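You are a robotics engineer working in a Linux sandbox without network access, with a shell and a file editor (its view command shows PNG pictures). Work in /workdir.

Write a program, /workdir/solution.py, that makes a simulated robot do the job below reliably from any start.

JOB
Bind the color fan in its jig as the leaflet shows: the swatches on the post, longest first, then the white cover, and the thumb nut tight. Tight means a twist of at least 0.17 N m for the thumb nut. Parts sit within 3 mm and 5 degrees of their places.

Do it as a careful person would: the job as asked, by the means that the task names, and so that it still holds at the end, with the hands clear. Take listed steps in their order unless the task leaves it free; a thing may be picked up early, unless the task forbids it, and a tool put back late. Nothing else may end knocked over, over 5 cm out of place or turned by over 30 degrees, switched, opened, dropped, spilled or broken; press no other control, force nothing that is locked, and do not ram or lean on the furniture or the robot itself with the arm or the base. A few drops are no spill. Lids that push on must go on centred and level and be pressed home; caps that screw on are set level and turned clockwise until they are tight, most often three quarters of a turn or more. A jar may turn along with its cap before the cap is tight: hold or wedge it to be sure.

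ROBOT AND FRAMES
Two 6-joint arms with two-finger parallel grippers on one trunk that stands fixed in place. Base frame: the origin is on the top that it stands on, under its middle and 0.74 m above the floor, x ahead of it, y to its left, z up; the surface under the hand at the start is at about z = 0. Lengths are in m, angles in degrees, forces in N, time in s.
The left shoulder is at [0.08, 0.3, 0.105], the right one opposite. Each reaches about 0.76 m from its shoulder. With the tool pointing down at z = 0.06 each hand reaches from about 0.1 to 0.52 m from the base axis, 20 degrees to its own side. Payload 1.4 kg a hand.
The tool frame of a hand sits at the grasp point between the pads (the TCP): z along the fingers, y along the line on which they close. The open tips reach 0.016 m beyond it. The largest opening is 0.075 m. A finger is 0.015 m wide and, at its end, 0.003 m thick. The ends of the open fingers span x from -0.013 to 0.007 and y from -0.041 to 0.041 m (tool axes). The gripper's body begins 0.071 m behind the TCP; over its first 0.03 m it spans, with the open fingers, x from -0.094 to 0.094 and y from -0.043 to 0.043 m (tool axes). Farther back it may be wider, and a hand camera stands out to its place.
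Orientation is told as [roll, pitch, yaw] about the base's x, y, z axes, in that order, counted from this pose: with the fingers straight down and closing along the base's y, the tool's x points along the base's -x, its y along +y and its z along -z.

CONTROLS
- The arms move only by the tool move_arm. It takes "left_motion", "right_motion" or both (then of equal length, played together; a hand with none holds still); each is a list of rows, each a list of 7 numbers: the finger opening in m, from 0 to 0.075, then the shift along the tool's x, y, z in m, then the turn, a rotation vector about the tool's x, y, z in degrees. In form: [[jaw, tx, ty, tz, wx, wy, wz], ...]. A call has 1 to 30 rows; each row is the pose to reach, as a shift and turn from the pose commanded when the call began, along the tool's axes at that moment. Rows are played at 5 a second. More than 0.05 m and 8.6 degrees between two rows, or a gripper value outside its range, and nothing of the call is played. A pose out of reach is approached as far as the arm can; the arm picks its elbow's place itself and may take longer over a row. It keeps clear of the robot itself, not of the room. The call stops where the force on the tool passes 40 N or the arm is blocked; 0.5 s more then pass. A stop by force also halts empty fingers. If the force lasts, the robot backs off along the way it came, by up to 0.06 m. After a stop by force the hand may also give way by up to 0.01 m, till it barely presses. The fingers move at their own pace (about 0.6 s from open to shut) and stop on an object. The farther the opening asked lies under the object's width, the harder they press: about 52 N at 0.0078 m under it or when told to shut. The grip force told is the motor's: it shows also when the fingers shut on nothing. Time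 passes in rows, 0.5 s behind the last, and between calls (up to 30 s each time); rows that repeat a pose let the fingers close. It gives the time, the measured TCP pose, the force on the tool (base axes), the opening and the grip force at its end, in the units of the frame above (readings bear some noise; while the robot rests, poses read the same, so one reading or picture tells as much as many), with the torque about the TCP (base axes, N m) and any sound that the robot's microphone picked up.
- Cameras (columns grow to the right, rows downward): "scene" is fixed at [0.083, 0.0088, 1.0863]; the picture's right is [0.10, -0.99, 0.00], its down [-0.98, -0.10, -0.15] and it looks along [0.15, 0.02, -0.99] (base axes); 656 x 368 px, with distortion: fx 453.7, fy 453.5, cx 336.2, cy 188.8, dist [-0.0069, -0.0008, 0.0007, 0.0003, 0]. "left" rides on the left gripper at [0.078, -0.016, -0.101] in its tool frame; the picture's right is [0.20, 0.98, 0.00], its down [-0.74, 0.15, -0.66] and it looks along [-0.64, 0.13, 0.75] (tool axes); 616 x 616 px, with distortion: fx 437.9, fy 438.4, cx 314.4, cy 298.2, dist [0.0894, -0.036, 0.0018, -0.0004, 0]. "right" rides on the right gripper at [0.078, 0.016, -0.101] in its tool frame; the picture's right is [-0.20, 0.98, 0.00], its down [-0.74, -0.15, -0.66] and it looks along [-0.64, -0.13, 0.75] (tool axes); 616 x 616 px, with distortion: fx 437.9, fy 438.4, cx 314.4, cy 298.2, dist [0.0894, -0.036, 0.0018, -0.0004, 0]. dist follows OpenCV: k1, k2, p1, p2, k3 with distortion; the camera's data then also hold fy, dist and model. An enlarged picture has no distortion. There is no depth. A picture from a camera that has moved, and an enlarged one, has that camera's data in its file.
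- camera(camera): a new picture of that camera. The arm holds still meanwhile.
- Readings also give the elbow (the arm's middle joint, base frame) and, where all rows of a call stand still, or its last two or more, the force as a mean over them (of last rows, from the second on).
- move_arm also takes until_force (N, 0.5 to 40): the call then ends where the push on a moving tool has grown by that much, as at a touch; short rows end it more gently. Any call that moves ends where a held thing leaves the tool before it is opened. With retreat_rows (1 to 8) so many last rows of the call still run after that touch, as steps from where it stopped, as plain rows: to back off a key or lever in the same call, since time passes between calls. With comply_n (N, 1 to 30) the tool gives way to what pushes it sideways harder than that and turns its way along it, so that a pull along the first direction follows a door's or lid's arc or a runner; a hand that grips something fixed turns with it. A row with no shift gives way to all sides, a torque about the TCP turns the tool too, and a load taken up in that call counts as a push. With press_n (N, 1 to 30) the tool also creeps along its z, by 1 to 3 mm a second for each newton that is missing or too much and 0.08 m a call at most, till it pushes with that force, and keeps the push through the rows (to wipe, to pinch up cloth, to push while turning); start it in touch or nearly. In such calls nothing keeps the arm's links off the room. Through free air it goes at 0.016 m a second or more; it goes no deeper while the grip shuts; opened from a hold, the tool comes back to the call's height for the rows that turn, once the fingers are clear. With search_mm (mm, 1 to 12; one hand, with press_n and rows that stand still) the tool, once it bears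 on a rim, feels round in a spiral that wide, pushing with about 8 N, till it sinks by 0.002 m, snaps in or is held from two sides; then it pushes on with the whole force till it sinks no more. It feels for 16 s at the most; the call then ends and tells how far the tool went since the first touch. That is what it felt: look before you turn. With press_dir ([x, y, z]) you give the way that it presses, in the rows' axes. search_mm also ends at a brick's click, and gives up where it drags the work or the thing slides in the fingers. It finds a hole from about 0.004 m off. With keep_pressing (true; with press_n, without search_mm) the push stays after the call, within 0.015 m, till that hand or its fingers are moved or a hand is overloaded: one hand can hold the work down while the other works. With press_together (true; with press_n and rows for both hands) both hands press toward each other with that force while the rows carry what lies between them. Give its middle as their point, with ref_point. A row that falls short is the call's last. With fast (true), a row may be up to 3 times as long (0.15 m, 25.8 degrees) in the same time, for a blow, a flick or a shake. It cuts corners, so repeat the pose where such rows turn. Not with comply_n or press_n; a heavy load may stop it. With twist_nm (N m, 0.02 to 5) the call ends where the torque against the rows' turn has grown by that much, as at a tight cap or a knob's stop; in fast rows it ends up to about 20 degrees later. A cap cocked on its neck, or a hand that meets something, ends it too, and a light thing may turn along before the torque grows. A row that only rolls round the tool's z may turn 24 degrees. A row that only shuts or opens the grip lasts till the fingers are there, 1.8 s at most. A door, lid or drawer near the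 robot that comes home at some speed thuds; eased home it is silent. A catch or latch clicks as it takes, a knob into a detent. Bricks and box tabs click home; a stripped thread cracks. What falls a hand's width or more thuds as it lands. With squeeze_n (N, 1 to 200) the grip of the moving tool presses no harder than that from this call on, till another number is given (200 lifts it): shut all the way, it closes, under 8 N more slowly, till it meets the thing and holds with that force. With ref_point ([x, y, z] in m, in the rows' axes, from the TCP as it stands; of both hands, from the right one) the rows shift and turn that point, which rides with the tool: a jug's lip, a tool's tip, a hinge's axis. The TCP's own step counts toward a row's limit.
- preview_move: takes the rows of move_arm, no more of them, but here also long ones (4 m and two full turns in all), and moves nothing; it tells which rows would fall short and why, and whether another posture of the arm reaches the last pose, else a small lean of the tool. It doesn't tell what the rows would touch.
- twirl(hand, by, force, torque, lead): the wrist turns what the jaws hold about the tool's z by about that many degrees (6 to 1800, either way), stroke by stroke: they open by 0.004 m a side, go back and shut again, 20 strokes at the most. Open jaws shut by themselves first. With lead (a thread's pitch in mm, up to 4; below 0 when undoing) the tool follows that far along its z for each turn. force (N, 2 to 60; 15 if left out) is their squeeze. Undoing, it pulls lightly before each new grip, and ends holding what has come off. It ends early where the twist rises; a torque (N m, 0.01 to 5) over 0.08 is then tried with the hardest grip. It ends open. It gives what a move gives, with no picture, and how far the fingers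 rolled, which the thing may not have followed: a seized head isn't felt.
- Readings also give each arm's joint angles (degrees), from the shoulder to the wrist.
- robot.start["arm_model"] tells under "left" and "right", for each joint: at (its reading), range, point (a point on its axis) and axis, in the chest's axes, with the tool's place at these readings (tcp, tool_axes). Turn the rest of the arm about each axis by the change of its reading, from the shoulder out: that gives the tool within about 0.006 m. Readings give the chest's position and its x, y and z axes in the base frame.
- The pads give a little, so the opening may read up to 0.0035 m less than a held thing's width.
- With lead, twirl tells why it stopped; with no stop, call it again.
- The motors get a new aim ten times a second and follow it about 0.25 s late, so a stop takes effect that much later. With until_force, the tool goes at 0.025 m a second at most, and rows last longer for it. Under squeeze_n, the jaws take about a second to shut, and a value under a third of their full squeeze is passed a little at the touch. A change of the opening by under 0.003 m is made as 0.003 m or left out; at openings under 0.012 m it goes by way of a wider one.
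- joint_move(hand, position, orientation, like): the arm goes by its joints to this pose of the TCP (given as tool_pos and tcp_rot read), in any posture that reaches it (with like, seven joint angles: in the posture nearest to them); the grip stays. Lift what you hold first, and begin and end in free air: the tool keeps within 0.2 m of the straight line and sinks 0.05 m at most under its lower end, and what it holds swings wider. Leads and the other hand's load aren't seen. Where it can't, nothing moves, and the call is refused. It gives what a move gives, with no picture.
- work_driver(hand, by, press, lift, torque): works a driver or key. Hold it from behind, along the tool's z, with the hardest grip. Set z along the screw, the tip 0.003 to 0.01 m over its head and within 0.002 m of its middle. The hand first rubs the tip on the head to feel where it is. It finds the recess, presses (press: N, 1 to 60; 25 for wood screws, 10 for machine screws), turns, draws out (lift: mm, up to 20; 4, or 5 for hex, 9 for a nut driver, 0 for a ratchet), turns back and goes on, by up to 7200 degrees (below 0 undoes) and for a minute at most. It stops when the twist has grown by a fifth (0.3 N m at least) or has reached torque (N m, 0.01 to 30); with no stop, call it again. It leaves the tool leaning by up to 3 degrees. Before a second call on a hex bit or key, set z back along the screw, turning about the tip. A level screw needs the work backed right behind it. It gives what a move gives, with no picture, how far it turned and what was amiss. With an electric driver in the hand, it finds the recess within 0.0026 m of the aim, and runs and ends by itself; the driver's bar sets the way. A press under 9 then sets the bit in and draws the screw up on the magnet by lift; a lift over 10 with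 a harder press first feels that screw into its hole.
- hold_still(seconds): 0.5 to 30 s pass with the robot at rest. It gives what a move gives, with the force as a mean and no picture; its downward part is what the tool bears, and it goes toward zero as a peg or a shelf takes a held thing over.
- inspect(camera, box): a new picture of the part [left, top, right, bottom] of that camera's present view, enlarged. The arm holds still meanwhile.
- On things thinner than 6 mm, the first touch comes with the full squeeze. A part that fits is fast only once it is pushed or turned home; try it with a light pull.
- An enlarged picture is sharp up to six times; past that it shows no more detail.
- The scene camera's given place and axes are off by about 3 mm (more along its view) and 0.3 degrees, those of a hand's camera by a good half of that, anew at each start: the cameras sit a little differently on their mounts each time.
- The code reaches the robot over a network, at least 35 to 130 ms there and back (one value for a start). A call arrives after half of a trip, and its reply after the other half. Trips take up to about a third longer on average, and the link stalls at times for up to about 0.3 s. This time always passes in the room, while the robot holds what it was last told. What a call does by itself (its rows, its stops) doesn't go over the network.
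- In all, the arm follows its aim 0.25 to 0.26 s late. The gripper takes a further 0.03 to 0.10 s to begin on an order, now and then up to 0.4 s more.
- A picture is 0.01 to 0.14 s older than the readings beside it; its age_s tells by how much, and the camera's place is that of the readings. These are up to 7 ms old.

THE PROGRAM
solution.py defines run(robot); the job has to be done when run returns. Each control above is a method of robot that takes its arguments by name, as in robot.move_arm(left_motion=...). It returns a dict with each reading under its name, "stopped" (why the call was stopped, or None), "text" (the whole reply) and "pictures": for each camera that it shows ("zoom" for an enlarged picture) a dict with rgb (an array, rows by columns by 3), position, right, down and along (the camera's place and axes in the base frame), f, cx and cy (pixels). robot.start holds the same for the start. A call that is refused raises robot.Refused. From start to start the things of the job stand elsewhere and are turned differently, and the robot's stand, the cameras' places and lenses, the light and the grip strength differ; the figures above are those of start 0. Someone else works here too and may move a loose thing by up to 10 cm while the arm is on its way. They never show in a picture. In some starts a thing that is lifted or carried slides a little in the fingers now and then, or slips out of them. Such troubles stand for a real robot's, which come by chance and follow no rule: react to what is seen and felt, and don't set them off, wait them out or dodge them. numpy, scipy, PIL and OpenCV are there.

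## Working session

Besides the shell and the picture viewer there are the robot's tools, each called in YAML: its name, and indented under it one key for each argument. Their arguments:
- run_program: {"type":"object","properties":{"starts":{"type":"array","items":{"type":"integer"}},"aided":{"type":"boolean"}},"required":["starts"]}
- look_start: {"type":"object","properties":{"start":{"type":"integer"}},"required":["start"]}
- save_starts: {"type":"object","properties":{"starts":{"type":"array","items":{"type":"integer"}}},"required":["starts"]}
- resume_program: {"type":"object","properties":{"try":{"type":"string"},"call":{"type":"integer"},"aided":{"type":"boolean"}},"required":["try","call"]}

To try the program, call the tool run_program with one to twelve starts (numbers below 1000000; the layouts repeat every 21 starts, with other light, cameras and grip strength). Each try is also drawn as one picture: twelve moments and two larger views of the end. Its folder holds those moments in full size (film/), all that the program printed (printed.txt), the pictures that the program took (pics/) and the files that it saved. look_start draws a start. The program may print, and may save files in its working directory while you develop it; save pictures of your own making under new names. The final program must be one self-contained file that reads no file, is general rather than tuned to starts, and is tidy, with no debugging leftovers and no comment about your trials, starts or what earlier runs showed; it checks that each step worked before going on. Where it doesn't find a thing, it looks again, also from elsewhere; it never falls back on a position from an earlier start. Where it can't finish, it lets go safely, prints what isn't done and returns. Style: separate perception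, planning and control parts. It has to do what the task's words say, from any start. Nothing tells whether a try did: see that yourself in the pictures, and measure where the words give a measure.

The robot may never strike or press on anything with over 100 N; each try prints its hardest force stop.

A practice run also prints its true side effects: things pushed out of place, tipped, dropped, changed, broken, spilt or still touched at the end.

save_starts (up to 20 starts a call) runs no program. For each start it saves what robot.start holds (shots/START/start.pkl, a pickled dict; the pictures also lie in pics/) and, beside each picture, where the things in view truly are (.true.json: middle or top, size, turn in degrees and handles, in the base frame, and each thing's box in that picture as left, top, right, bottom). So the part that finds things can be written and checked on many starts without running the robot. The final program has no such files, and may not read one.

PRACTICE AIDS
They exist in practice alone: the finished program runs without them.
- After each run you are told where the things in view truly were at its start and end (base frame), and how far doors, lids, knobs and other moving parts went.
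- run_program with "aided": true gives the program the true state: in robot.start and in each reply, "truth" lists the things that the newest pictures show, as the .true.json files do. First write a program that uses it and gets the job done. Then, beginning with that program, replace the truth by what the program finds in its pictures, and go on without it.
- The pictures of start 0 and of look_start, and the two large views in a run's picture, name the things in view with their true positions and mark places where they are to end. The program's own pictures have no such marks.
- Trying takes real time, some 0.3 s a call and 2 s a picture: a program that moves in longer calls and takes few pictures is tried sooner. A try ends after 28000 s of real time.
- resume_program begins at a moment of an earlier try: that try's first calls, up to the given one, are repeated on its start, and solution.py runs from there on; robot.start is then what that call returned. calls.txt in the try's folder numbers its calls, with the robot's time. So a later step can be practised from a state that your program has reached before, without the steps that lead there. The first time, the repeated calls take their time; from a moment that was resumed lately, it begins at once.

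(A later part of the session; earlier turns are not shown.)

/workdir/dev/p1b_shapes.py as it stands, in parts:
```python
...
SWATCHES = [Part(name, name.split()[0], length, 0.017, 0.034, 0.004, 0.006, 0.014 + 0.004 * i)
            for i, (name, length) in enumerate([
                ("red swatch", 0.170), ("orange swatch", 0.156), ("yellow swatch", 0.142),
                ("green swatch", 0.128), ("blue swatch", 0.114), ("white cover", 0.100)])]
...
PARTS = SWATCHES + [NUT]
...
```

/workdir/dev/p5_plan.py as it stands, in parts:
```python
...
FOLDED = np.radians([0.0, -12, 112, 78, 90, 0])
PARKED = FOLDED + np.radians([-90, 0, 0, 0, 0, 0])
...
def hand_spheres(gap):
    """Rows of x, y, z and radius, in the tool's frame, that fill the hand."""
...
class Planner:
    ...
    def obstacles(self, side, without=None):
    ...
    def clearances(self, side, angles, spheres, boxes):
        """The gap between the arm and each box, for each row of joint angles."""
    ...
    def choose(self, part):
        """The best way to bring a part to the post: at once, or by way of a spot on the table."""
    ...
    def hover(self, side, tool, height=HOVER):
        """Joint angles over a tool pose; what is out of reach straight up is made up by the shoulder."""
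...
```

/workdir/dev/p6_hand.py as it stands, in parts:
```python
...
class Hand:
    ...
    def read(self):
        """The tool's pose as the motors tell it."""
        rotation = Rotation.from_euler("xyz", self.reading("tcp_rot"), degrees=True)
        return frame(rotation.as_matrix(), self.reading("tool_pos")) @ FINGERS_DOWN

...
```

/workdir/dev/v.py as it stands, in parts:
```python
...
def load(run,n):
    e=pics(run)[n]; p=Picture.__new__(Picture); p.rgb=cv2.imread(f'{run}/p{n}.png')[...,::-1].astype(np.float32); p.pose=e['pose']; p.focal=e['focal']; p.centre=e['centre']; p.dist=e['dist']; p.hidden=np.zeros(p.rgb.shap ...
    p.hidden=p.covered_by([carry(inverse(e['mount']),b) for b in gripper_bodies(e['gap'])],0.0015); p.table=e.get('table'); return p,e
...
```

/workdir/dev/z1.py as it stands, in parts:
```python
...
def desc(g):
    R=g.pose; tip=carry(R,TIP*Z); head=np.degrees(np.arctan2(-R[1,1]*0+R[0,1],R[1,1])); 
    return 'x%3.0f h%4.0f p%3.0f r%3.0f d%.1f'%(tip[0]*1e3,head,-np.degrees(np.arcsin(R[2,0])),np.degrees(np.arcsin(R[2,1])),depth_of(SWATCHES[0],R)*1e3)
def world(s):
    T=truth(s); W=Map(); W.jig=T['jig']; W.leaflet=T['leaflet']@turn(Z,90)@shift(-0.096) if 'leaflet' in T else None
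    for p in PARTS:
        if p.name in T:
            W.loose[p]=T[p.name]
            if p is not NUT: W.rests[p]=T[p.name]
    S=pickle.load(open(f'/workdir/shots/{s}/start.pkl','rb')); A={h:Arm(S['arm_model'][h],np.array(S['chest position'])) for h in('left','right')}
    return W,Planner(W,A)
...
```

```bash
cd /workdir; cat dev/p1_common.py dev/p1b_shapes.py dev/p3b_map.py; cat dev/trace.py dev/dbg.py
```

```text
"""Bind a color fan: swatches and cover onto the post of the jig, then the thumb nut.

The file has four parts: geometry, perception, planning and control.
Lengths are in metres; angles are in degrees where nothing else is said.
Poses are 4 x 4 matrices; a_in_b is the pose of a in the frame of b.
"""
import functools
import itertools
from collections import namedtuple

import cv2
import numpy as np
from scipy.spatial.transform import Rotation

# --------------------------------------------------------------------------------------
# Geometry
# --------------------------------------------------------------------------------------

X, Y, Z = np.eye(3)
FINGERS_DOWN = np.diag([-1.0, 1.0, -1.0, 1.0])


def frame(rotation=np.eye(3), position=(0, 0, 0)):
    pose = np.eye(4)
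    pose[:3, :3], pose[:3, 3] = rotation, position
    return pose


def shift(x=0.0, y=0.0, z=0.0):
    return frame(position=(x, y, z))


def turn(axis, degrees):
    return frame(Rotation.from_rotvec(np.asarray(axis) * np.radians(degrees)).as_matrix())


def flat(position, yaw):
    """A level pose."""
    return shift(*position) @ turn(Z, yaw)


def inverse(pose):
    return frame(pose[:3, :3].T, -pose[:3, :3].T @ pose[:3, 3])


def carry(pose, points):
    return np.asarray(points) @ pose[:3, :3].T + pose[:3, 3]


def from_step(step):
    """The pose given by a shift and a rotation vector in radians."""
    return frame(Rotation.from_rotvec(step[3:]).as_matrix(), step[:3])


def to_step(pose):
    return np.r_[pose[:3, 3], Rotation.from_matrix(pose[:3, :3]).as_rotvec()]


def gap_between(a, b):
    """Distance and angle between two poses."""
    step = to_step(inverse(a) @ b)
    return np.linalg.norm(step[:3]), np.degrees(np.linalg.norm(step[3:]))


def blend(a, b, share):
    return a @ from_step(to_step(inverse(a) @ b) * share)


def yaw_of(pose):
    return np.degrees(np.arctan2(pose[1, 0], pose[0, 0]))


def lean_of(pose):
    """Angle between the pose's z and the vertical."""
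    return np.degrees(np.arccos(np.clip(pose[2, 2], -1, 1)))


def wrap(degrees):
    return (degrees + 180) % 360 - 180


def unit(vectors):
    return vectors / np.maximum(np.linalg.norm(vectors, axis=-1, keepdims=True), 1e-12)


def box_corners(xs, ys, zs):
    return np.array(list(itertools.product(xs, ys, zs)), float)


def circle(radius, count=24):
    angles = np.linspace(0, 2 * np.pi, count, endpoint=False)
    return radius * np.c_[np.cos(angles), np.sin(angles), np.zeros(count)]


def spread(position, tilt, yaw):
    """Covariance of a pose: position in metres (one number or three), angles in degrees."""
    return np.diag(np.r_[np.ones(3) * position, np.radians([tilt, tilt, yaw])] ** 2)


# --------------------------------------------------------------------------------------
# Geometry: the shapes of the things and of the hand
# --------------------------------------------------------------------------------------

# A part is a rounded prism. Its frame sits on its underside, on the axis of its hole, with x
# toward its label; `back` is the way from the hole to the nearer end, `seat` its place's height.
# The nut's wheel stands on a narrower collar, which is `foot` high and hidden from above.
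Part = namedtuple("Part", "name colour length back width height corner seat foot", defaults=[0.0])
SWATCHES = [Part(name, name.split()[0], length, 0.017, 0.034, 0.004, 0.006, 0.014 + 0.004 * i)
            for i, (name, length) in enumerate([
                ("red swatch", 0.170), ("orange swatch", 0.156), ("yellow swatch", 0.142),
                ("green swatch", 0.128), ("blue swatch", 0.114), ("white cover", 0.100)])]
COVER = SWATCHES[-1]
NUT = Part("thumb nut", "brass", 0.0248, 0.0124, 0.0248, 0.015, 0.0124, 0.038, 0.0039)
PARTS = SWATCHES + [NUT]
HOLE_RADIUS = 0.0033

# The jig's frame sits on the table under the post, with x toward the labels.
PLATE_X, PLATE_Y, PLATE_TOP, PLATE_BEVEL = (-0.040, 0.190), 0.045, 0.010, 0.0012
POCKET_X, POCKET_Y, POCKET_TOP = (-0.01755, 0.1676), 0.01755, 0.0134
SCREWS = [np.array([x, y, 0.0107]) for x in (-0.030, 0.180) for y in (-0.035, 0.035)]
PINS = [np.array([0.072, y, 0.0]) for y in (-0.0215, 0.0215)]
PIN_RADIUS, PIN_TOP, PIN_TOP_RADIUS = 0.004, 0.043, 0.00205
POST_RADIUS, POST_TOP = 0.003, 0.046
POST_STEP = 0.036   # here the shank ends and the thinner thread begins

# The rails of a drying rest cross under a swatch, this far to either side of its middle.
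RAIL_OFFSET, RAIL_WIDTH, RAIL_TOP = 0.030, 0.010, 0.012

# The leaflet's frame sits at the middle of its foot, with x toward its back.
LEAFLET_WIDTH, LEAFLET_TOP, LEAFLET_DEPTH = 0.42, (0.138, 0.265), 0.195

# Cross-sections of a finger in the tool's frame: z, the two ends in x, the thickness.
FINGER = np.array([(0.016, -0.0055, 0.0055, 0.003), (-0.010, -0.027, 0.007, 0.007),
                   (-0.035, -0.050, 0.009, 0.017), (-0.050, -0.075, 0.010, 0.026),
                   (-0.062, -0.085, 0.010, 0.028)])
TIP = FINGER[0, 0]
WIDE_OPEN = 0.075


def rim_of(part, pitch=0.002):
    """Points round a part's underside, and the outward directions there."""
    x0, x1 = part.corner - part.back, part.length - part.back - part.corner
    y = part.width / 2 - part.corner
    centres = np.array([(x1, y, 0), (x0, y, 0), (x0, -y, 0), (x1, -y, 0)])
    count = max(2, int(np.pi / 2 * part.corner / pitch * 1.5))
    arcs = np.roll(circle(1.0, 8 * count), -1, 0)[::2].reshape(4, count, 3)
    points, outward = [], []
    for start, end, arc, side in zip(centres, np.roll(centres, -1, 0), arcs, (Y, -X, -Y, X)):
        count = int(np.linalg.norm(end - start) / pitch + 0.5)
        line = start + (np.arange(count)[:, None] + 0.5) / max(count, 1) * (end - start)
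        points += [start + part.corner * arc, line + part.corner * side]
        outward += [arc, np.tile(side, (count, 1))]
    return np.vstack(points), np.vstack(outward)


def entry_of(part):
    """The height under which a part is surely on the post; the nut soon stops on the thread."""
    return POST_TOP - (0.0012 if part is NUT else 0.003)


def body_of(part):
    rim = rim_of(part, 0.006)[0]
    return np.vstack([rim + part.foot * Z, rim + part.height * Z])


def leaflet_body():
    section = [(0, 0), LEAFLET_TOP, (LEAFLET_DEPTH, 0)]
    return np.array([(x, side * LEAFLET_WIDTH / 2, z) for x, z in section for side in (-1, 1)])


def gripper_bodies(gap):
    """Convex bodies, in the tool's frame, that cover the fingers and their slide."""
    bodies = [box_corners((-0.090, 0.008), np.linspace(-0.045, 0.045, 5), (-0.066, -0.080))]
    for side in (-1, 1):
        rings = [box_corners((x0, x1), side * (gap / 2 + np.array([0, thick])), (z,))
                 for z, x0, x1, thick in FINGER]
        bodies += [np.vstack(pair) for pair in zip(rings, rings[1:])]
    return bodies


# --------------------------------------------------------------------------------------
# Perception: measuring things
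# --------------------------------------------------------------------------------------

COARSE = (0.008, 0.005, 0.003, 0.002, 0.001, 0.001)
FINE = (0.003, 0.002, 0.001, 0.0007)


def tiles_of(picture):
    """Regions of the scene camera's picture that, enlarged, show the arms' reach at 0.8 px a millimetre."""
    size = np.array(picture.rgb.shape[1::-1])
    points = carry(inverse(picture.pose), box_corners((0.02, 0.75), (-0.75, 0.55), (0,)))
    pixels = np.clip(picture.pixels(points), 0, size)
    low, high = pixels.min(0), pixels.max(0)
    tile = size / np.clip(800 * points[:, 2].mean() / picture.focal[0], 1, 6)
    starts = [np.linspace(a, b - width, int(np.ceil((b - a) / width - 0.1))) if b - a > width else [max(0, b - width)]
              for a, b, width in zip(low, high, tile)]
    return [[int(u), int(v), int(u + tile[0]), int(v + tile[1])] for u, v in itertools.product(*starts)]


def measure_mount(picture, mount, gap):
    """The camera's true pose in the tool's frame, from an enlarged picture of the fingertips."""
    fit = fit_outline(picture, fingertip_outline(gap), inverse(mount), spread(0.0015, 0.03, 0.03),
                      (0.004, 0.002, 0.001, 0.0005))
    return inverse(fit.pose) if agreement(fit) > 0.6 else mount


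def measure_leaflet(pictures, tables):
    """The leaflet's pose from pictures of the scene camera; None if it is not seen."""
    guess = find_leaflet(TopView(pictures, tables, (0.3, 0, 0), 0.8, 0.005))
    if guess is None:
        return None
    fits = [(fit_outline(picture, leaflet_outline(table), inverse(picture.pose) @ guess,
                         spread((0.01, 0.02, 0.001), 0.2, 2), (0.03, 0.015, 0.008, 0.004)), picture)
            for picture, table in zip(pictures, tables)]
    fit, picture = min(fits, key=lambda pair: np.trace(pair[0].covariance[:2, :2]))
    pose = picture.pose @ fit.pose
    return flat((*pose[:2, 3], 0), yaw_of(pose))


def measure_part(picture, part, guess, covariance, reaches=FINE, hidden=None):
    """Fit a part near a guess. Both poses are in the map's frame."""
    outline = part_outline(part, picture.table_colour)
    fit = fit_outline(picture, outline, inverse(picture.pose) @ guess, covariance, reaches, hidden=hidden)
    return fit._replace(pose=picture.pose @ fit.pose)


def is_plain(picture, part, fit):
    """Whether the picture bears out a fit: the sides, an end and the colour between them."""
    colour = face_share(picture, part, inverse(picture.pose) @ fit.pose, picture.table_colour)
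    if part is NUT:
        return agreement(fit) > 0.65 and colour > 0.6
    return agreement(fit, "side") > 0.55 and agreement(fit, "end") > 0.5 and colour > 0.6


def has_moved(picture, before, after):
    """Whether two poses of a part differ in what a picture tells well: across the view, and in their turn."""
    across = np.cross(unit(before[:3, 3] - picture.pose[:3, 3]), (after - before)[:3, 3])
    return np.linalg.norm(across) > 0.0006 or gap_between(before, after)[1] > 1.5


def region_round(picture, point, size):
    """A square region of the picture round a point of the map."""
    limit = np.array(picture.rgb.shape[1::-1]) - size
    corner = np.clip(picture.pixels(carry(inverse(picture.pose), point)) - size / 2, 0, limit).astype(int)
    return [*corner.tolist(), *(corner + size).tolist()]


def measure_jig(picture, guess, covariance, stack, reaches=FINE, hidden=None):
    """Fit the jig near a guess; None if too little of it is seen there."""
    bodies = [body_of(part) + part.seat * Z for part in stack]
    fits = []
    for along in (0, -0.003, 0.003, -0.006, 0.006):
        fits.append(fit_outline(picture, jig_outline, inverse(picture.pose) @ guess @ shift(along),
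                                covariance, reaches, bodies, hidden))
        if agreement(fits[-1], "end", "pin") > 0.8:
            break
    fit = max(fits, key=lambda fit: agreement(fit, "end", "pin"))
    if agreement(fit) < 0.6 or sum(fit.found.values()) < 25:
        return None
    return fit._replace(pose=picture.pose @ fit.pose)


# --------------------------------------------------------------------------------------
# Perception: the map
# --------------------------------------------------------------------------------------

class Map:
    """Where the things were last seen."""

    def __init__(self):
        self.jig = self.leaflet = None
        self.loose = {}   # parts that are not on the post yet, with their poses
        self.rests = {}   # the poses in which swatches lay on the drying rests
        self.stack = []   # parts on the post

    def is_on_post(self, part, pose):
        """Whether a part in this pose has the post in its hole."""
        x, y, z = carry(inverse(self.jig), pose[:3, 3])
        return np.hypot(x, y) < 0.006 and z < entry_of(part) and lean_of(pose) < 15

    def add_to_stack(self, part):
        self.stack.append(part)
        del self.loose[part]

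    def hide_leaflet(self, picture):
        if self.leaflet is not None:
            picture.hide([carry(self.leaflet, leaflet_body())], 0.01)

    def read_overview(self, pictures):
        """Take in pictures of the scene camera; where they overlap, the earlier ones count."""
        tables = [np.median([picture.table_colour for picture in pictures], 0)] * len(pictures)
        if self.leaflet is None:
            self.leaflet = measure_leaflet(pictures, tables)
        for picture in pictures:
            self.hide_leaflet(picture)
        self.read_view(TopView(pictures, tables, (0.3, 0, 0.015), 0.8, 0.0015))

    def read_picture(self, picture):
        """Take in a picture of a hand's camera."""
        self.hide_leaflet(picture)
        eye, ray = picture.pose[:3, 3], picture.pose[:3, 2]
        centre = eye + ray * eye[2] / max(-ray[2], 0.7)
        self.read_view(TopView([picture], [picture.table_colour], (*centre[:2], 0.015), 0.3, 0.0015))

    def read_view(self, view):
        if self.jig is None:
            self.jig = find_jig(view)
        for part in PARTS:
            if part in self.stack:
                continue
            score, pose = self.match(view, part)
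            if score > 0.6:
                self.loose[part] = shift(z=(0 if part is NUT else RAIL_TOP) - pose[2, 3]) @ pose
                if part is not NUT:
                    self.rests.setdefault(part, self.loose[part])

    def match(self, view, part):
        """find_part; the search for the nut leaves out the swatches, whose colours are like brass."""
        if part is NUT:
            bound = [(swatch, self.jig) for swatch in self.stack if swatch.colour in ("orange", "yellow")]
            for swatch, pose in [*self.loose.items(), *bound]:
                if swatch is not NUT:
                    points, outward = rim_of(swatch)
                    view.ignore(carry(pose, points + 0.004 * outward))
        return find_part(view, part)

    def locate(self, picture, part):
        """Look for a part round its last place, lying at any height or leaning. Gives a Fit or None."""
        self.hide_leaflet(picture)
        last = self.loose[part]
        centre = carry(last, (part.length / 2 - part.back, 0, 0))
        fits = []
        for height in (last[2, 3], 0.0, 0.014, 0.028, 0.042):
            view = TopView([picture], [picture.table_colour],
                           (*centre[:2], height + part.height), 0.18, 0.0012)
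            pose = self.match(view, part)[1]
            if pose is not None:
                fit = measure_part(picture, part, pose, spread(0.008, 8, 4), COARSE)
                if is_plain(picture, part, fit):
                    fits.append(fit)
                    if agreement(fit) > 0.85:
                        break
        return max(fits, key=agreement, default=None)

    def note_part(self, part, pose):
        """Keep a measured pose. Tells whether the part lies flat on the table or on a rest."""
        height = carry(pose, (part.length / 2 - part.back, 0, 0))[2]
        support = RAIL_TOP if height > RAIL_TOP / 2 and part is not NUT else 0.0
        lies_flat = lean_of(pose) < (12 if part is NUT else 4) and abs(height - support) < 0.007 \
            and not self.is_on_post(part, pose)
        self.loose[part] = flat((*pose[:2, 3], support), yaw_of(pose)) if lies_flat else pose
        if lies_flat and support:
            self.rests[part] = self.loose[part]
        return lies_flat




# ---- debugging hooks
import time,traceback
PICS=[]
def _wrap(cls,name,show):
    f=getattr(cls,name) if cls else globals()[name]
    def g(*a,**k):
        try: r=f(*a,**k)
        except Trouble as e: print('   !',name,e); raise
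        t=show(r,*a,**k)
        if t is not None: print(t)
        return r
    if cls: setattr(cls,name,g)
    else: globals()[name]=g
def _fs(f): return '%.2f '%agreement(f)+' '.join('%s %d/%d'%(k[:2],f.found[k],f.expected[k]) for k in f.found)
def _pl(p): return '(%.0f %.0f %.1f y%.1f l%.1f)'%(*p[:3,3]*1e3,yaw_of(p),lean_of(p))
def _gd(g): R=g.pose; return 'x%.0f h%.0f p%.0f r%.0f d%.1f'%(carry(R,TIP*Z)[0]*1e3,np.degrees(np.arctan2(R[0,1],R[1,1])),-np.degrees(np.arcsin(R[2,0])),np.degrees(np.arcsin(R[2,1])),depth_of(SWATCHES[0],R)*1e3)
def _look(p,h,region=None):
    p.n=len(PICS); p.call=h.robot.n
    PICS.append(dict(call=h.robot.n,side=h.side,pose=p.pose,focal=p.focal,centre=p.centre,dist=p.dist,mount=h.mount,gap=h.gap,part=h.part and h.part.name,held=h.held,region=region,fits=[],read=h.read,aim=h.aim,stack=len(JOB[0].world.stack)))
    cv2.imwrite('p%d.png'%p.n,p.rgb[...,::-1].astype(np.uint8),[cv2.IMWRITE_PNG_COMPRESSION,1])
def _fit(kind):
    def show(f,p,*a,**k):
        if hasattr(p,'n') and f is not None: PICS[p.n]['fits'].append((a[0].name if kind=='part' else 'jig',f.pose))
        p.last=getattr(p,'last',{}); p.last[kind]=f; LAST[kind]=(getattr(p,'n',-1),f)
    return show
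LAST={}; JOB=[]
def _lf(kind): n,f=LAST[kind]; return 'p%d '%n+(_fs(f) if f is not None else 'none')
_wrap(Hand,'look',_look); _wrap(None,'measure_part',_fit('part')); _wrap(None,'measure_jig',_fit('jig'))
_wrap(Planner,'choose',lambda r,s,part:'#%d PLAN %s %s'%(JOB[0].robot.n,part.name,r and '%s %s %s'%(r.side,_gd(r.grasp),'' if r.spot is None else _pl(r.spot))))
_wrap(Map,'read_overview',lambda r,w,p:'overview %d pics jig %s leaflet %s '%(len(p),w.jig is not None and _pl(w.jig),w.leaflet is not None and _pl(w.leaflet))+' '.join(k.colour+_pl(v) for k,v in w.loose.items()))
_wrap(Map,'locate',lambda r,w,p,part:' locate p%d %s'%(p.n,r and _pl(r.pose)+' '+_fs(r)))
_wrap(Job,'calibrate',lambda r,j,h:' calibrated %s %s %s'%(h.side,_lf('jig'),st(inverse(j.world.jig)@LAST['jig'][1].pose)))
_wrap(Job,'follow',lambda r,j,h,part,pose:' follow %s tips %s %s'%(_pl(r),(carry(inverse(r)@h.pose,TIP*Z)*1e3).round(1),_lf('part')))
def _on(j,h,jig): return '%s lag %s'%(st(inverse(jig)@h.pose@h.held),((h.read-h.aim)[:3,3]*1e3).round(1))
def _vj(r,j,h,jig):
    LAST['J']=r; return ' #%d post %s held %s jig %s | %s | %s'%(j.robot.n,_on(j,h,r),(h.held[:3,3]*1e3).round(1),((inverse(j.world.jig)@r)[:3,3]*1e3).round(1),_lf('part'),_lf('jig'))
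_wrap(Job,'view_jig',_vj)
_wrap(Hand,'wriggle',lambda r,h,g,rad:' #%d wriggled %s'%(h.robot.n,_on(0,h,LAST['J'])))
_wrap(Hand,'dab',lambda r,h,g,l:' #%d dabbed %s'%(h.robot.n,_on(0,h,LAST['J'])))
_wrap(Hand,'nudge',lambda r,h,g,p=0:' #%d nudged %s'%(h.robot.n,_on(0,h,LAST['J'])) if h.part and h.height_over(LAST['J'])<0.048 else None)
_wrap(Job,'check_hold',lambda r,j,h,p,anew=False:' held %s depth %.1f %s'%(st(h.held)[:21],depth_of(h.part,inverse(h.held))*1e3,_lf('part')) if anew or LAST['part'][0]!=p.n else None)
_wrap(Job,'is_seated',lambda r,j,h,part,jig:' SEATED %s %s %s %s t=%.0f'%(r,part.name,st(inverse(LAST['jig'][1].pose@shift(z=part.seat))@LAST['part'][1].pose) if LAST['jig'][1] else 'nojig',_lf('part'),h.readings['clock']))
_init=Job.__init__
def _init2(s,robot): _init(s,robot); JOB.append(s)
Job.__init__=_init2
_run=run
def _state(j): return dict(world=dict(jig=j.world.jig,leaflet=j.world.leaflet,loose={k.name:v for k,v in j.world.loose.items()},rests={k.name:v for k,v in j.world.rests.items()},stack=[k.name for k in j.world.stack]),hands={k:dict(errors=h.arm.errors,doubt=h.arm.doubt,mount=h.mount,jaw=h.jaw,cal=h.calibrated,part=h.part and h.part.name,held=h.held) for k,h in j.hands.items()})
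def _restore(j,s):
    N={p.name:p for p in PARTS}; w=s['world']; W=j.world; W.jig,W.leaflet=w['jig'],w['leaflet']; W.loose={N[k]:v for k,v in w['loose'].items()}; W.rests={N[k]:v for k,v in w['rests'].items()}; W.stack=[N[k] for k in w['stack']]
    for k,d in s['hands'].items(): h=j.hands[k]; h.arm.errors,h.arm.doubt,h.mount,h.jaw,h.calibrated,h.part,h.held=d['errors'],d['doubt'],d['mount'],d['jaw'],d['cal'],d['part'] and N[d['part']],d['held']
STATES={}
_try=Job.try_part
def _try2(j,part): STATES[j.robot.n]=_state(j); pickle.dump(STATES,open('states.pkl','wb')); pickle.dump(PICS,open('pics.pkl','wb')); return _try(j,part)
_tt=Job.tighten
def _tt2(j,h,jig): STATES[j.robot.n]=dict(_state(j),jig=jig,aim=h.aim,side=h.side); print('TIGHTEN at',j.robot.n,_on(j,h,jig)); return _tt(j,h,jig)
Job.tighten=_tt2
Job.try_part=_try2
def run(robot):
    out=sys.stdout; sys.stdout=open('log.txt','w',buffering=1); t0=time.time()
    try: _run(Spy(robot))
    except BaseException: traceback.print_exc(file=sys.stdout)
    finally:
        pickle.dump(PICS,open('pics.pkl','wb')); pickle.dump(STATES,open('states.pkl','wb')); print('real time %.0f'%(time.time()-t0)); sys.stdout=out
        print(''.join(l[:200] for l in open('log.txt').readlines()[-3:]))
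def resume_job(robot,folder,start,call):
    S=pickle.load(open(f'/workdir/shots/{start}/start.pkl','rb')); now={k:v for k,v in robot.start.items() if k not in('pictures','arm_model')}
    R=Spy(robot); R.start=S; j=Job(R); s=pickle.load(open(f'/workdir/runs/{folder}/states.pkl','rb'))[call]; _restore(j,s)
    for h in j.hands.values(): h.readings.update(now); h.aim=h.read
    if 'left_tool_pos' not in now: h.note(R.hold_still(seconds=0.5))
    for h in j.hands.values(): h.aim=h.read
    if 'aim' in s: j.hands[s['side']].aim=s['aim']
    return j,s
import pickle,sys,os
def draw(pic,pose,outline,reach=0.001,hidden=None,im=None,col=(0,255,0)):
    hidden=pic.hidden if hidden is None else hidden
    if im is None:
        im=pic.rgb[...,::-1].clip(0,255).astype(np.uint8).copy()
        cs,_=cv2.findContours(hidden,cv2.RETR_LIST,cv2.CHAIN_APPROX_NONE); cv2.drawContours(im,cs,-1,(255,0,255),1)
    for e in outline(inverse(pose)[:3,3],reach):
        if not len(e.points): continue
        t=trace_edges(pic,pose,e,reach,hidden)
        if t is None: continue
        P,px,n,f=t; uv=pic.pixels(carry(pose,P)); m=np.abs(((uv-px)*n).sum(1))
        for a,ok,mm in zip(uv,f,m):
            cv2.circle(im,(int(a[0]*16),int(a[1]*16)),20,col if ok and mm<1.2 else (0,0,255),-1,cv2.LINE_AA,4)
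    return im
def tool_read(r,h):
    return frame(Rotation.from_euler('xyz',r[h+'_tcp_rot'],degrees=True).as_matrix(),r[h+'_tool_pos'])@FINGERS_DOWN
def sheet(ims,cols,f='/workdir/m.png',width=1850):
    h=max(i.shape[0] for i in ims);w=max(i.shape[1] for i in ims)
    W=np.zeros((h*((len(ims)+cols-1)//cols),w*cols,3),np.uint8)
    for k,i in enumerate(ims): W[(k//cols)*h:(k//cols)*h+i.shape[0],(k%cols)*w:(k%cols)*w+i.shape[1]]=i
    if W.shape[1]>width: W=cv2.resize(W,None,fx=width/W.shape[1],fy=width/W.shape[1],interpolation=cv2.INTER_AREA)
    cv2.imwrite(f,W)
def st(pose):
    s=to_step(pose); return '[%6.2f %6.2f %6.2f | %5.2f %5.2f %5.2f]'%(*(s[:3]*1e3),*np.degrees(s[3:]))
np.set_printoptions(precision=4,suppress=True,linewidth=200)
class Spy:
    def __init__(s,robot,f='calls.log'): s.r=robot; s.start=robot.start; s.Refused=robot.Refused; s.f=open(f,'w',buffering=1); s.n=0
    def __getattr__(s,name):
        def call(**kw):
            s.n+=1; t0=__import__('time').time(); r=getattr(s.r,name)(**kw); print('%4.1f'%(__import__('time').time()-t0),end=' ',file=s.f)
            side='left' if ('left_motion' in kw or kw.get('hand')=='left') else 'right'
            if side+'_tool_pos' in r and name!='preview_move':
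                m=kw.get(side+'_motion'); o={k:v for k,v in kw.items() if 'motion' not in k}
                a='' if m is None else '%dx jaw %.0f %s %s'%(len(m),m[-1][0]*1e3,(np.array(m[-1][1:4])*1e3).round(1).tolist(),np.round(m[-1][4:],1).tolist())
                print(s.n,'%.1f'%r['clock'],name,side[0],a,o or '','->',(np.array(r[side+'_tool_pos'])*1e3).round(1).tolist(),r[side+'_tcp_rot'],'F',r[side+'_force'],'T',r[side+'_wrist_torque'],'q',[r[side+'_joint angles'][i] for i in(0,1,3,4,5,6)],'%.1f'%(r[side+'_finger_gap']*1e3),r[side+'_grasp_force'],r['stopped'] or '',
                      ' | '.join(l for l in r['text'].split('\n') if not l.startswith(('clock','left_','right_','chest','left joints','right joints','stopped'))),file=s.f)
            else: print(s.n,name,kw if name!='preview_move' else r['text'],file=s.f)
            return r
        return call
```

```bash
cd /workdir; for s in 0 3 19; do echo == $s; grep -n -E "PLAN|Trying|!|SEATED|TIGHTEN|real time" runs/020_start$s/log.txt | cut -c1-150; done; ls runs/020_start0 | head -20
```

```text
== 0
3:#12 PLAN red swatch right x20 h-180 p-0 r0 d2.5 
19: SEATED True red swatch [  0.27   0.58   0.02 |  0.01 -0.22 -0.18] p10 0.91 en 17/21 ho 17/24 si 95/96 t=59
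20:#46 PLAN orange swatch left x15 h0 p10 r0 d2.5 
34: SEATED True orange swatch [  0.40   0.33   0.59 | -0.37  0.11 -0.22] p21 0.94 en 35/42 ho 17/24 si 152/152 t=105
35:#79 PLAN yellow swatch right x40 h-180 p10 r0 d2.5 
36:Trying again: there is no clear way for the right arm.
37:#82 PLAN yellow swatch left x10 h0 p10 r0 d2.5 
49: SEATED True yellow swatch [  0.35  -0.13   0.70 |  0.03  0.07 -0.25] p31 0.96 en 40/42 ho 18/24 si 138/138 t=149
50:#110 PLAN green swatch right x35 h-180 p-0 r0 d2.5 
65: SEATED True green swatch [  0.18   0.59   0.02 | -0.07 -0.37 -0.66] p41 0.77 en 21/21 ho 21/24 si 79/113 t=201
66:#142 PLAN blue swatch right x35 h-180 p10 r0 d2.5 
82: SEATED True blue swatch [  0.96  -0.22   0.41 |  0.55 -0.55  0.08] p51 0.95 en 23/27 ho 20/24 si 109/109 t=241
83:#173 PLAN white cover right x35 h-180 p-0 r0 d-0.0 
94: SEATED True white cover [  0.47   0.20  -0.03 |  0.37 -0.71  0.13] p61 0.89 en 35/42 ho 13/24 si 96/96 t=269
95:#199 PLAN thumb nut right x0 h80 p-0 r0 d-3.9 
105:TIGHTEN at 221 [ -0.49   0.07  43.60 | -0.23  0.18 -135.02] lag [-0.1  0.9  5.7]
164: SEATED True thumb nut [ -0.06   0.13  -0.84 | -0.14 -0.45 -0.01] p93 0.94 br 19/19 en 36/36 ho 20/24 si 18/20 t=524
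165:real time 2459
== 3
3:#16 PLAN red swatch right x20 h-180 p-0 r0 d2.5 
16: SEATED True red swatch [  0.62  -0.57   1.10 |  1.40 -2.28 -0.05] p10 0.85 en 18/21 ho 13/24 si 89/96 t=56
17:#47 PLAN orange swatch left x15 h0 p10 r0 d2.5 
33: SEATED True orange swatch [ -0.04  -0.01   0.44 | -0.14  0.05 -0.05] p21 0.94 en 36/42 ho 17/24 si 151/152 t=114
34:#83 PLAN yellow swatch left x55 h0 p-10 r0 d2.5 (170 60 0.0 y-90.0 l0.0)
40:#104 PLAN yellow swatch right x35 h-180 p-0 r0 d-0.0 
41:Trying again: there is no clear way for the left arm.
42:#104 PLAN yellow swatch left x15 h0 p10 r0 d-0.0 
62: SEATED True yellow swatch [ -0.29   0.07   0.39 |  0.27  0.03 -0.00] p39 0.95 en 38/42 ho 17/24 si 138/138 t=190
63:#140 PLAN green swatch right x35 h-180 p10 r0 d2.5 
77: SEATED True green swatch [ -0.01   0.18   0.35 |  0.06 -0.09 -0.03] p50 0.75 en 19/21 ho 20/24 si 75/108 t=242
78:#173 PLAN blue swatch left x25 h0 p10 r0 d2.5 
93: SEATED True blue swatch [ -0.86  -0.12   0.95 |  0.65  0.22  0.23] p62 0.91 en 40/42 ho 15/24 si 105/110 t=288
94:#205 PLAN white cover right x35 h-180 p-0 r0 d-0.0 
107: SEATED True white cover [ -0.08   0.08   0.26 |  0.22 -0.69  0.06] p73 0.87 en 35/42 ho 10/24 si 96/96 t=332
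108:#235 PLAN thumb nut right x0 h0 p-0 r0 d-3.9 
118:TIGHTEN at 257 [ -0.67   0.05  44.15 | -0.41  0.32 -124.61] lag [2.7 1.8 3.8]
174: SEATED True thumb nut [  0.01  -0.07  -0.90 |  0.15  0.44 -0.00] p102 0.92 br 19/19 en 36/36 ho 17/24 si 19/20 t=571
175:real time 2773
== 19
3:#16 PLAN red swatch right x0 h-180 p-10 r0 d2.5 
28: SEATED True red swatch [  1.00  -0.47   2.12 |  1.16 -0.82 -0.10] p14 0.97 en 20/21 ho 22/24 si 73/74 t=77
29:#60 PLAN orange swatch left x5 h0 p10 r0 d2.5 
51: SEATED True orange swatch [ -0.02   0.62   0.55 | -0.08  0.10 -0.26] p27 0.94 en 36/42 ho 17/24 si 152/152 t=146
52:#102 PLAN yellow swatch left x10 h0 p10 r0 d2.5 
74: SEATED True yellow swatch [  0.26  -0.24   0.30 |  0.13 -0.02 -0.18] p38 0.95 en 40/42 ho 16/24 si 138/138 t=205
75:#139 PLAN green swatch right x35 h0 p-10 r0 d2.5 
94: SEATED True green swatch [ -0.96  -0.08   0.66 |  0.05  0.12  0.19] p52 0.89 en 37/42 ho 11/24 si 122/124 t=255
95:#175 PLAN blue swatch right x35 h-180 p10 r0 d2.5 
108: SEATED True blue swatch [  0.65   0.05   0.23 |  0.54 -0.25 -0.23] p62 0.95 en 22/24 ho 18/24 si 108/108 t=294
109:#203 PLAN white cover right x25 h0 p-20 r0 d-0.0 
128: SEATED True white cover [  0.67   0.46   0.74 | -0.31  0.36 -0.03] p76 0.96 en 41/42 ho 19/24 si 95/96 t=344
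129:#241 PLAN thumb nut right x0 h0 p-0 r0 d-3.9 
131:#244 PLAN thumb nut right x0 h0 p-0 r0 d-3.9 
141:TIGHTEN at 264 [ -1.09  -0.78  44.46 | -0.05 -0.19 -144.95] lag [-1.   1.8  4.6]
195: SEATED True thumb nut [ -0.26   0.28  -0.04 | -0.34 -0.45 -0.03] p105 0.96 br 18/18 en 34/36 ho 23/24 si 19/20 t=587
196:real time 3009
calls.log
calls.txt
film
film.png
log.txt
p0.png
p1.png
p10.png
p11.png
p12.png
p13.png
p14.png
p15.png
p16.png
p17.png
p18.png
p19.png
p2.png
p20.png
p21.png
```

```bash
cd /workdir; cat dev/z1.py dev/xbase.py dev/v.py; cat dev/build.sh
```

```text
exec(open('/workdir/dev/y6.py').read().split('if __name')[0])
for f in('p3b_map','p4_arm','p5_plan'): exec(open(f'/workdir/dev/{f}.py').read())
import time
def desc(g):
    R=g.pose; tip=carry(R,TIP*Z); head=np.degrees(np.arctan2(-R[1,1]*0+R[0,1],R[1,1])); 
    return 'x%3.0f h%4.0f p%3.0f r%3.0f d%.1f'%(tip[0]*1e3,head,-np.degrees(np.arcsin(R[2,0])),np.degrees(np.arcsin(R[2,1])),depth_of(SWATCHES[0],R)*1e3)
def world(s):
    T=truth(s); W=Map(); W.jig=T['jig']; W.leaflet=T['leaflet']@turn(Z,90)@shift(-0.096) if 'leaflet' in T else None
    for p in PARTS:
        if p.name in T:
            W.loose[p]=T[p.name]
            if p is not NUT: W.rests[p]=T[p.name]
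    S=pickle.load(open(f'/workdir/shots/{s}/start.pkl','rb')); A={h:Arm(S['arm_model'][h],np.array(S['chest position'])) for h in('left','right')}
    return W,Planner(W,A)
if __name__=='__main__':
  for s in map(int,sys.argv[1:]):
    W,P=world(s); o='%2d'%s; t0=time.time()
    for p in PARTS:
        if p not in W.loose: o+=' | ?'; W.stack.append(p); continue
        o+=' |'
        for k in range(2):
            pl=P.choose(p)
            if pl is None: o+=' NONE'; break
            o+=' '+pl.side[0]+' '+desc(pl.grasp)
            if pl.spot is None: break
            o+=' -> (%.2f %.2f %d)'%(*pl.spot[:2,3],yaw_of(pl.spot)); W.loose[p]=pl.spot
        del W.loose[p]; W.stack.append(p)
    print(o.replace(' r  0','').replace(' r -0','').replace(' d2.5','').replace('  ',' '),'%.0fs'%(time.time()-t0),flush=True)
import numpy as np, json, pickle, os, time
from scipy.spatial.transform import Rotation as Rot
np.set_printoptions(precision=4,suppress=True,linewidth=200)
R0=np.diag([-1.,1,-1])
def rpy(a): return Rot.from_euler('xyz',a,degrees=True).as_matrix()@R0
def ori(yaw,pitch=0,roll=0):
    return Rot.from_euler('ZYX',[yaw,-pitch,roll],degrees=True).as_matrix()@R0
LOG=[]
class H:
    def __init__(s,robot,name):
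        s.r=robot;s.n=name;s.last=robot.start
        s.p,s.R=s.read();s.jaw=0.075
    def read(s): return np.array(s.last[s.n+'_tool_pos']),rpy(s.last[s.n+'_tcp_rot'])
    def go(s,p,R=None,jaw=None,step=0.03,hold=0,tag='',**kw):
        R=s.R if R is None else R; p=np.array(p,float)
        if jaw is not None: s.jaw=jaw
        d=s.R.T@(p-s.p); w=Rot.from_matrix(s.R.T@R).as_rotvec(degrees=True)
        n=int(max(1,np.ceil(np.linalg.norm(d)/step),np.ceil(np.linalg.norm(w)/8)))
        rows=[[s.jaw,*map(float,d*k/n),*map(float,w*k/n)] for k in list(range(1,n+1))+[n]*hold]
        s.last=s.r.move_arm(**{s.n+'_motion':rows},**kw); s.p,s.R=p,R
        s.rep(tag); return s.last
    def rep(s,tag=''):
        p,R=s.read(); L=s.last
        print(tag,'t%.1f'%L['clock'],'cmd',s.p,'err mm',((p-s.p)*1e3).round(1),'deg',Rot.from_matrix(R@s.R.T).as_rotvec(degrees=True).round(1),'F',L[s.n+'_force'],'q',L[s.n+'_joint angles'],L[s.n+'_finger_gap'],L[s.n+'_grasp_force'],L['stopped'],list(L.get('pictures',{})))
    def pic(s,tag,cam=None,box=None):
        cam=cam or s.n
        r=s.r.camera(camera=cam) if box is None else s.r.inspect(camera=cam,box=box)
        LOG.append(dict(tag=tag,hand=s.n,cmd=(s.p,s.R),read={k:v for k,v in s.last.items() if k!='pictures'},reply={k:v for k,v in r.items() if k!='pictures'},pic=list(r['pictures'].values())[0]))
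        pickle.dump(LOG,open('log.pkl','wb'))
        return r
# usage: v.py run n n n ...  (draws logged fits); suffix r = raw
for f in('p1_common','p1b_shapes','p2_fit','p3_outline','p3b_map','dbg'): exec(open(f'/workdir/dev/{f}.py').read())
import glob
PN={p.name:p for p in PARTS}
def rundir(a): return sorted(glob.glob('/workdir/runs/'+a+'*'))[-1]
_C={}
def pics(run):
    if run not in _C: _C[run]=pickle.load(open(run+'/pics.pkl','rb'))
    return _C[run]
def load(run,n):
    e=pics(run)[n]; p=Picture.__new__(Picture); p.rgb=cv2.imread(f'{run}/p{n}.png')[...,::-1].astype(np.float32); p.pose=e['pose']; p.focal=e['focal']; p.centre=e['centre']; p.dist=e['dist']; p.hidden=np.zeros(p.rgb.shape[:2],np.uint8)
    p.hidden=p.covered_by([carry(inverse(e['mount']),b) for b in gripper_bodies(e['gap'])],0.0015); p.table=e.get('table'); return p,e
if __name__=='__main__':
    run=rundir(sys.argv[1]); ims=[]
    for a in sys.argv[2:]:
        n=int(a.strip('r')); p,e=load(run,n); im=p.rgb[...,::-1].astype(np.uint8).copy()
        if 'r' not in a:
            im=draw(p,np.eye(4),lambda e,r:[]); hid=p.hidden
            for name,pose in dict(e['fits']).items():
                rel=inverse(p.pose)@pose
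                if name=='jig': im=draw(p,rel,jig_outline,im=im,col=(255,255,0),hidden=hid)
                else:
                    im=draw(p,rel,part_outline(PN[name],p.table_colour),im=im)
                    if e['part']: hid=p.covered_by([carry(rel,body_of(PN[name]))],0.001)
        cv2.putText(im,'p%d'%n,(5,20),0,0.7,(0,255,255),2); ims.append(im)
    sheet(ims,3 if len(ims)!=4 else 2)
#!/bin/bash
# usage: build.sh part1 part2 ...   (names in dev/ without .py)
cd /workdir; : > solution.py
for f in "$@"; do cat dev/$f.py >> solution.py; done
python -m py_compile solution.py && echo built $(wc -l < solution.py)
```

```bash
cd /workdir; cat > dev/z4.py <<'E'
exec(open('/workdir/dev/z1.py').read().split("if __name__=='__main__':")[0])
def restore(run,start,call):
    W,P=world(start); s=pickle.load(open(f'/workdir/runs/{run}/states.pkl','rb'))[call]; N={p.name:p for p in PARTS}; w=s['world']
    W.jig,W.leaflet=w['jig'],w['leaflet']; W.loose={N[k]:v for k,v in w['loose'].items()}; W.rests={N[k]:v for k,v in w['rests'].items()}; W.stack=[N[k] for k in w['stack']]
    for k,d in s['hands'].items(): P.arms[k].errors=d['errors']
    return W,P,s
def explain(P,side,start,goal,spheres,without=None):
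    boxes=P.obstacles(side,without); c=P.clearances(side,[start,goal],spheres,boxes); needed=np.minimum(c.min(0)-0.002,0.02)
    def raised(a,d): return a-np.radians([0,d,0,0,0,0])
    def folded(a,d): return raised(np.r_[a[0],FOLDED[1:5],a[5]],d)
    for via,d in ((raised,0),(raised,5),(raised,12),(folded,0),(raised,25),(folded,20)):
        route=[via(start,d),via(goal,d),goal]
        for k,(a,b) in enumerate(zip([start,*route],route)):
            g=P.clearances(side,np.linspace(a,b,40),spheres,boxes)
            for i in np.where((g<=needed).any(0))[0]: print(via.__name__,d,'leg',k,'box',i,'min %.1f at %d needed %.1f ends'%(g[:,i].min()*1e3,g[:,i].argmin(),needed[i]*1e3),(c[:,i]*1e3).round(1))
E
sed -n 76,83p runs/020_start0/calls.log | cut -c1-260; sed -n 102,105p runs/020_start3/calls.log | cut -c1-260
```

```text
 3.2 76 103.7 move_arm l 3x jaw 46 [0.0, 0.0, 0.0] [0.0, 0.0, 0.0]  -> [311.3, -45.2, 40.2] [-0.8, -13.9, -89.8] F [0.5, 0.5, 0.6] T [0.02, 0.03, 0.0] q [53.9, 33.9, 78.8, 56.4, 81.2, -35.2] 45.9 0.0  
 4.4 77 105.3 move_arm l 5x jaw 46 [-9.1, -0.0, -35.9] [-0.2, 0.1, 0.2]  -> [311.2, -45.1, 73.0] [-1.2, -13.5, -89.8] F [-2.4, 4.7, -3.0] T [-0.05, -0.02, 0.0] q [53.9, 33.7, 71.7, 64.3, 81.2, -35.3] 45.9 0.0  
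 2.3 78 camera {'camera': 'left'}
 3.0 79 106.4 move_arm l 2x jaw 46 [-4.3, -0.5, -17.6] [0.1, -0.0, -0.1]  -> [312.2, -44.1, 91.7] [-1.1, -13.6, -89.8] F [-3.2, 3.3, -2.0] T [-0.05, -0.04, 0.03] q [53.7, 33.6, 67.5, 68.5, 81.1, -35.4] 45.9 0.0  
18.9 80 113.2 move_arm l 30x jaw 46 [471.2, -152.3, -158.6] [-19.0, 4.8, -134.0]  -> [161.9, 451.3, 139.7] [0.2, -2.4, 44.9] F [1.3, 1.0, 0.9] T [0.05, -0.01, 0.01] q [-54.0, -12.2, 111.8, 78.1, 89.9, -9.1] 45.9 0.2  
 6.3 81 115.4 move_arm l 8x jaw 46 [50.0, 93.0, -1.1] [-1.3, 0.1, -44.8]  -> [60.1, 481.2, 139.5] [-0.2, -1.9, 89.8] F [0.6, -0.1, 0.0] T [-0.03, 0.0, 0.0] q [-90.1, -11.9, 111.6, 78.4, 89.8, -0.4] 45.9 0.0  
 4.0 82 116.8 move_arm r 3x jaw 50 [0.0, 0.0, 0.0] [0.0, 0.0, 0.0]  -> [60.2, -478.8, 137.1] [0.4, -1.8, -90.1] F [0.9, 0.8, -0.4] T [-0.02, 0.0, 0.01] q [-90.2, -12.3, 112.5, 78.0, 89.6, -0.1] 50.0 0.0  
 4.2 83 118.5 move_arm l 3x jaw 50 [0.0, 0.0, 0.0] [0.0, 0.0, 0.0]  -> [59.7, 481.1, 139.6] [-0.2, -2.0, 89.7] F [1.4, 0.9, 1.2] T [-0.02, 0.0, 0.0] q [-90.2, -12.0, 111.7, 78.3, 89.8, -0.5] 50.0 0.0  
 7.2 102 140.9 move_arm l 3x jaw 50 [0.0, 0.0, 0.0] [0.0, 0.0, 0.0]  -> [168.6, 4.6, 21.5] [-1.1, 11.5, -87.9] F [-0.3, 1.4, -0.5] T [-0.03, 0.01, 0.03] q [72.8, 33.0, 88.9, 69.5, 91.9, -14.7] 49.9 0.0  
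 3.9 103 142.4 move_arm l 4x jaw 50 [4.2, 0.7, -15.2] [0.1, 0.2, 0.3]  -> [168.8, 6.1, 34.9] [-1.3, 12.1, -88.0] F [-0.3, -0.7, -1.2] T [0.0, 0.0, -0.01] q [72.8, 32.4, 86.8, 72.7, 91.9, -14.9] 49.9 0.1  
 4.8 104 144.3 move_arm l 6x jaw 50 [12.4, -1.0, -53.8] [0.0, 0.1, -0.0]  -> [168.4, 7.1, 87.4] [-1.4, 12.5, -88.2] F [-0.5, 0.5, -0.8] T [-0.02, 0.0, -0.01] q [72.8, 30.4, 78.0, 84.1, 91.9, -15.0] 49.9 0.0  
 6.1 105 146.3 move_arm l 4x jaw 50 [38.5, 0.4, 8.2] [0.4, -21.5, -0.2]  -> [168.0, 44.7, 91.5] [-1.6, -9.3, -87.4] F [0.3, -5.9, 1.5] T [0.06, 0.0, 0.04] q [67.3, 3.0, 108.3, 60.5, 85.3, -19.8] 49.9 0.0  
```

```bash
cd /workdir; cat > /tmp/a.py <<'E'
exec(open('/workdir/dev/z4.py').read())
W,P,s=restore('020_start3',3,104)
print('start3'); explain(P,'left',np.radians([72.8, 30.4, 78.0, 84.1, 91.9, -15.0]),PARKED,hand_spheres(0.05))
W,P,s=restore('020_start0',0,79)
pl=P.choose(SWATCHES[2]); print(pl.side,desc(pl.grasp))
goal=P.hover('right',W.loose[SWATCHES[2]]@pl.grasp.pose); print(np.degrees(goal))
print('start0'); explain(P,'right',np.radians([-90.2, -12.3, 112.5, 78.0, 89.6, -0.1]),goal,hand_spheres(0.05))
print(W.leaflet, P.arms['left'].base, np.degrees(P.arms['left'].limits))
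E
python /tmp/a.py
```

```text
start3
raised 12 leg 0 box 1 min 19.1 at 34 needed 19.4 ends [ 21.4 154.5]
raised 12 leg 1 box 1 min 19.4 at 0 needed 19.4 ends [ 21.4 154.5]
folded 0 leg 0 box 1 min 7.2 at 39 needed 19.4 ends [ 21.4 154.5]
folded 0 leg 1 box 1 min 7.2 at 0 needed 19.4 ends [ 21.4 154.5]
raised 25 leg 0 box 1 min 19.1 at 35 needed 19.4 ends [ 21.4 154.5]
folded 20 leg 0 box 1 min 5.8 at 31 needed 19.4 ends [ 21.4 154.5]
right x 40 h-180 p 10 r  0 d2.5
[ 70.2742  40.2909  57.6971  74.635   83.6682 -28.5886]
start0
folded 0 leg 1 box 1 min 4.5 at 39 needed 20.0 ends [151.9  22.7]
folded 0 leg 2 box 1 min 4.5 at 0 needed 20.0 ends [151.9  22.7]
folded 20 leg 2 box 1 min 2.6 at 7 needed 20.0 ends [151.9  22.7]
[[ 0.9992  0.0412  0.      0.5041]
 [-0.0412  0.9992  0.     -0.032 ]
 [ 0.      0.      1.      0.    ]
 [ 0.      0.      0.      1.    ]] [0.0601 0.3001 0.    ] [[-148.  173.]
 [ -88.  118.]
 [  22.  175.]
 [ -88.   88.]
 [   2.  178.]
 [-118.  118.]]
```

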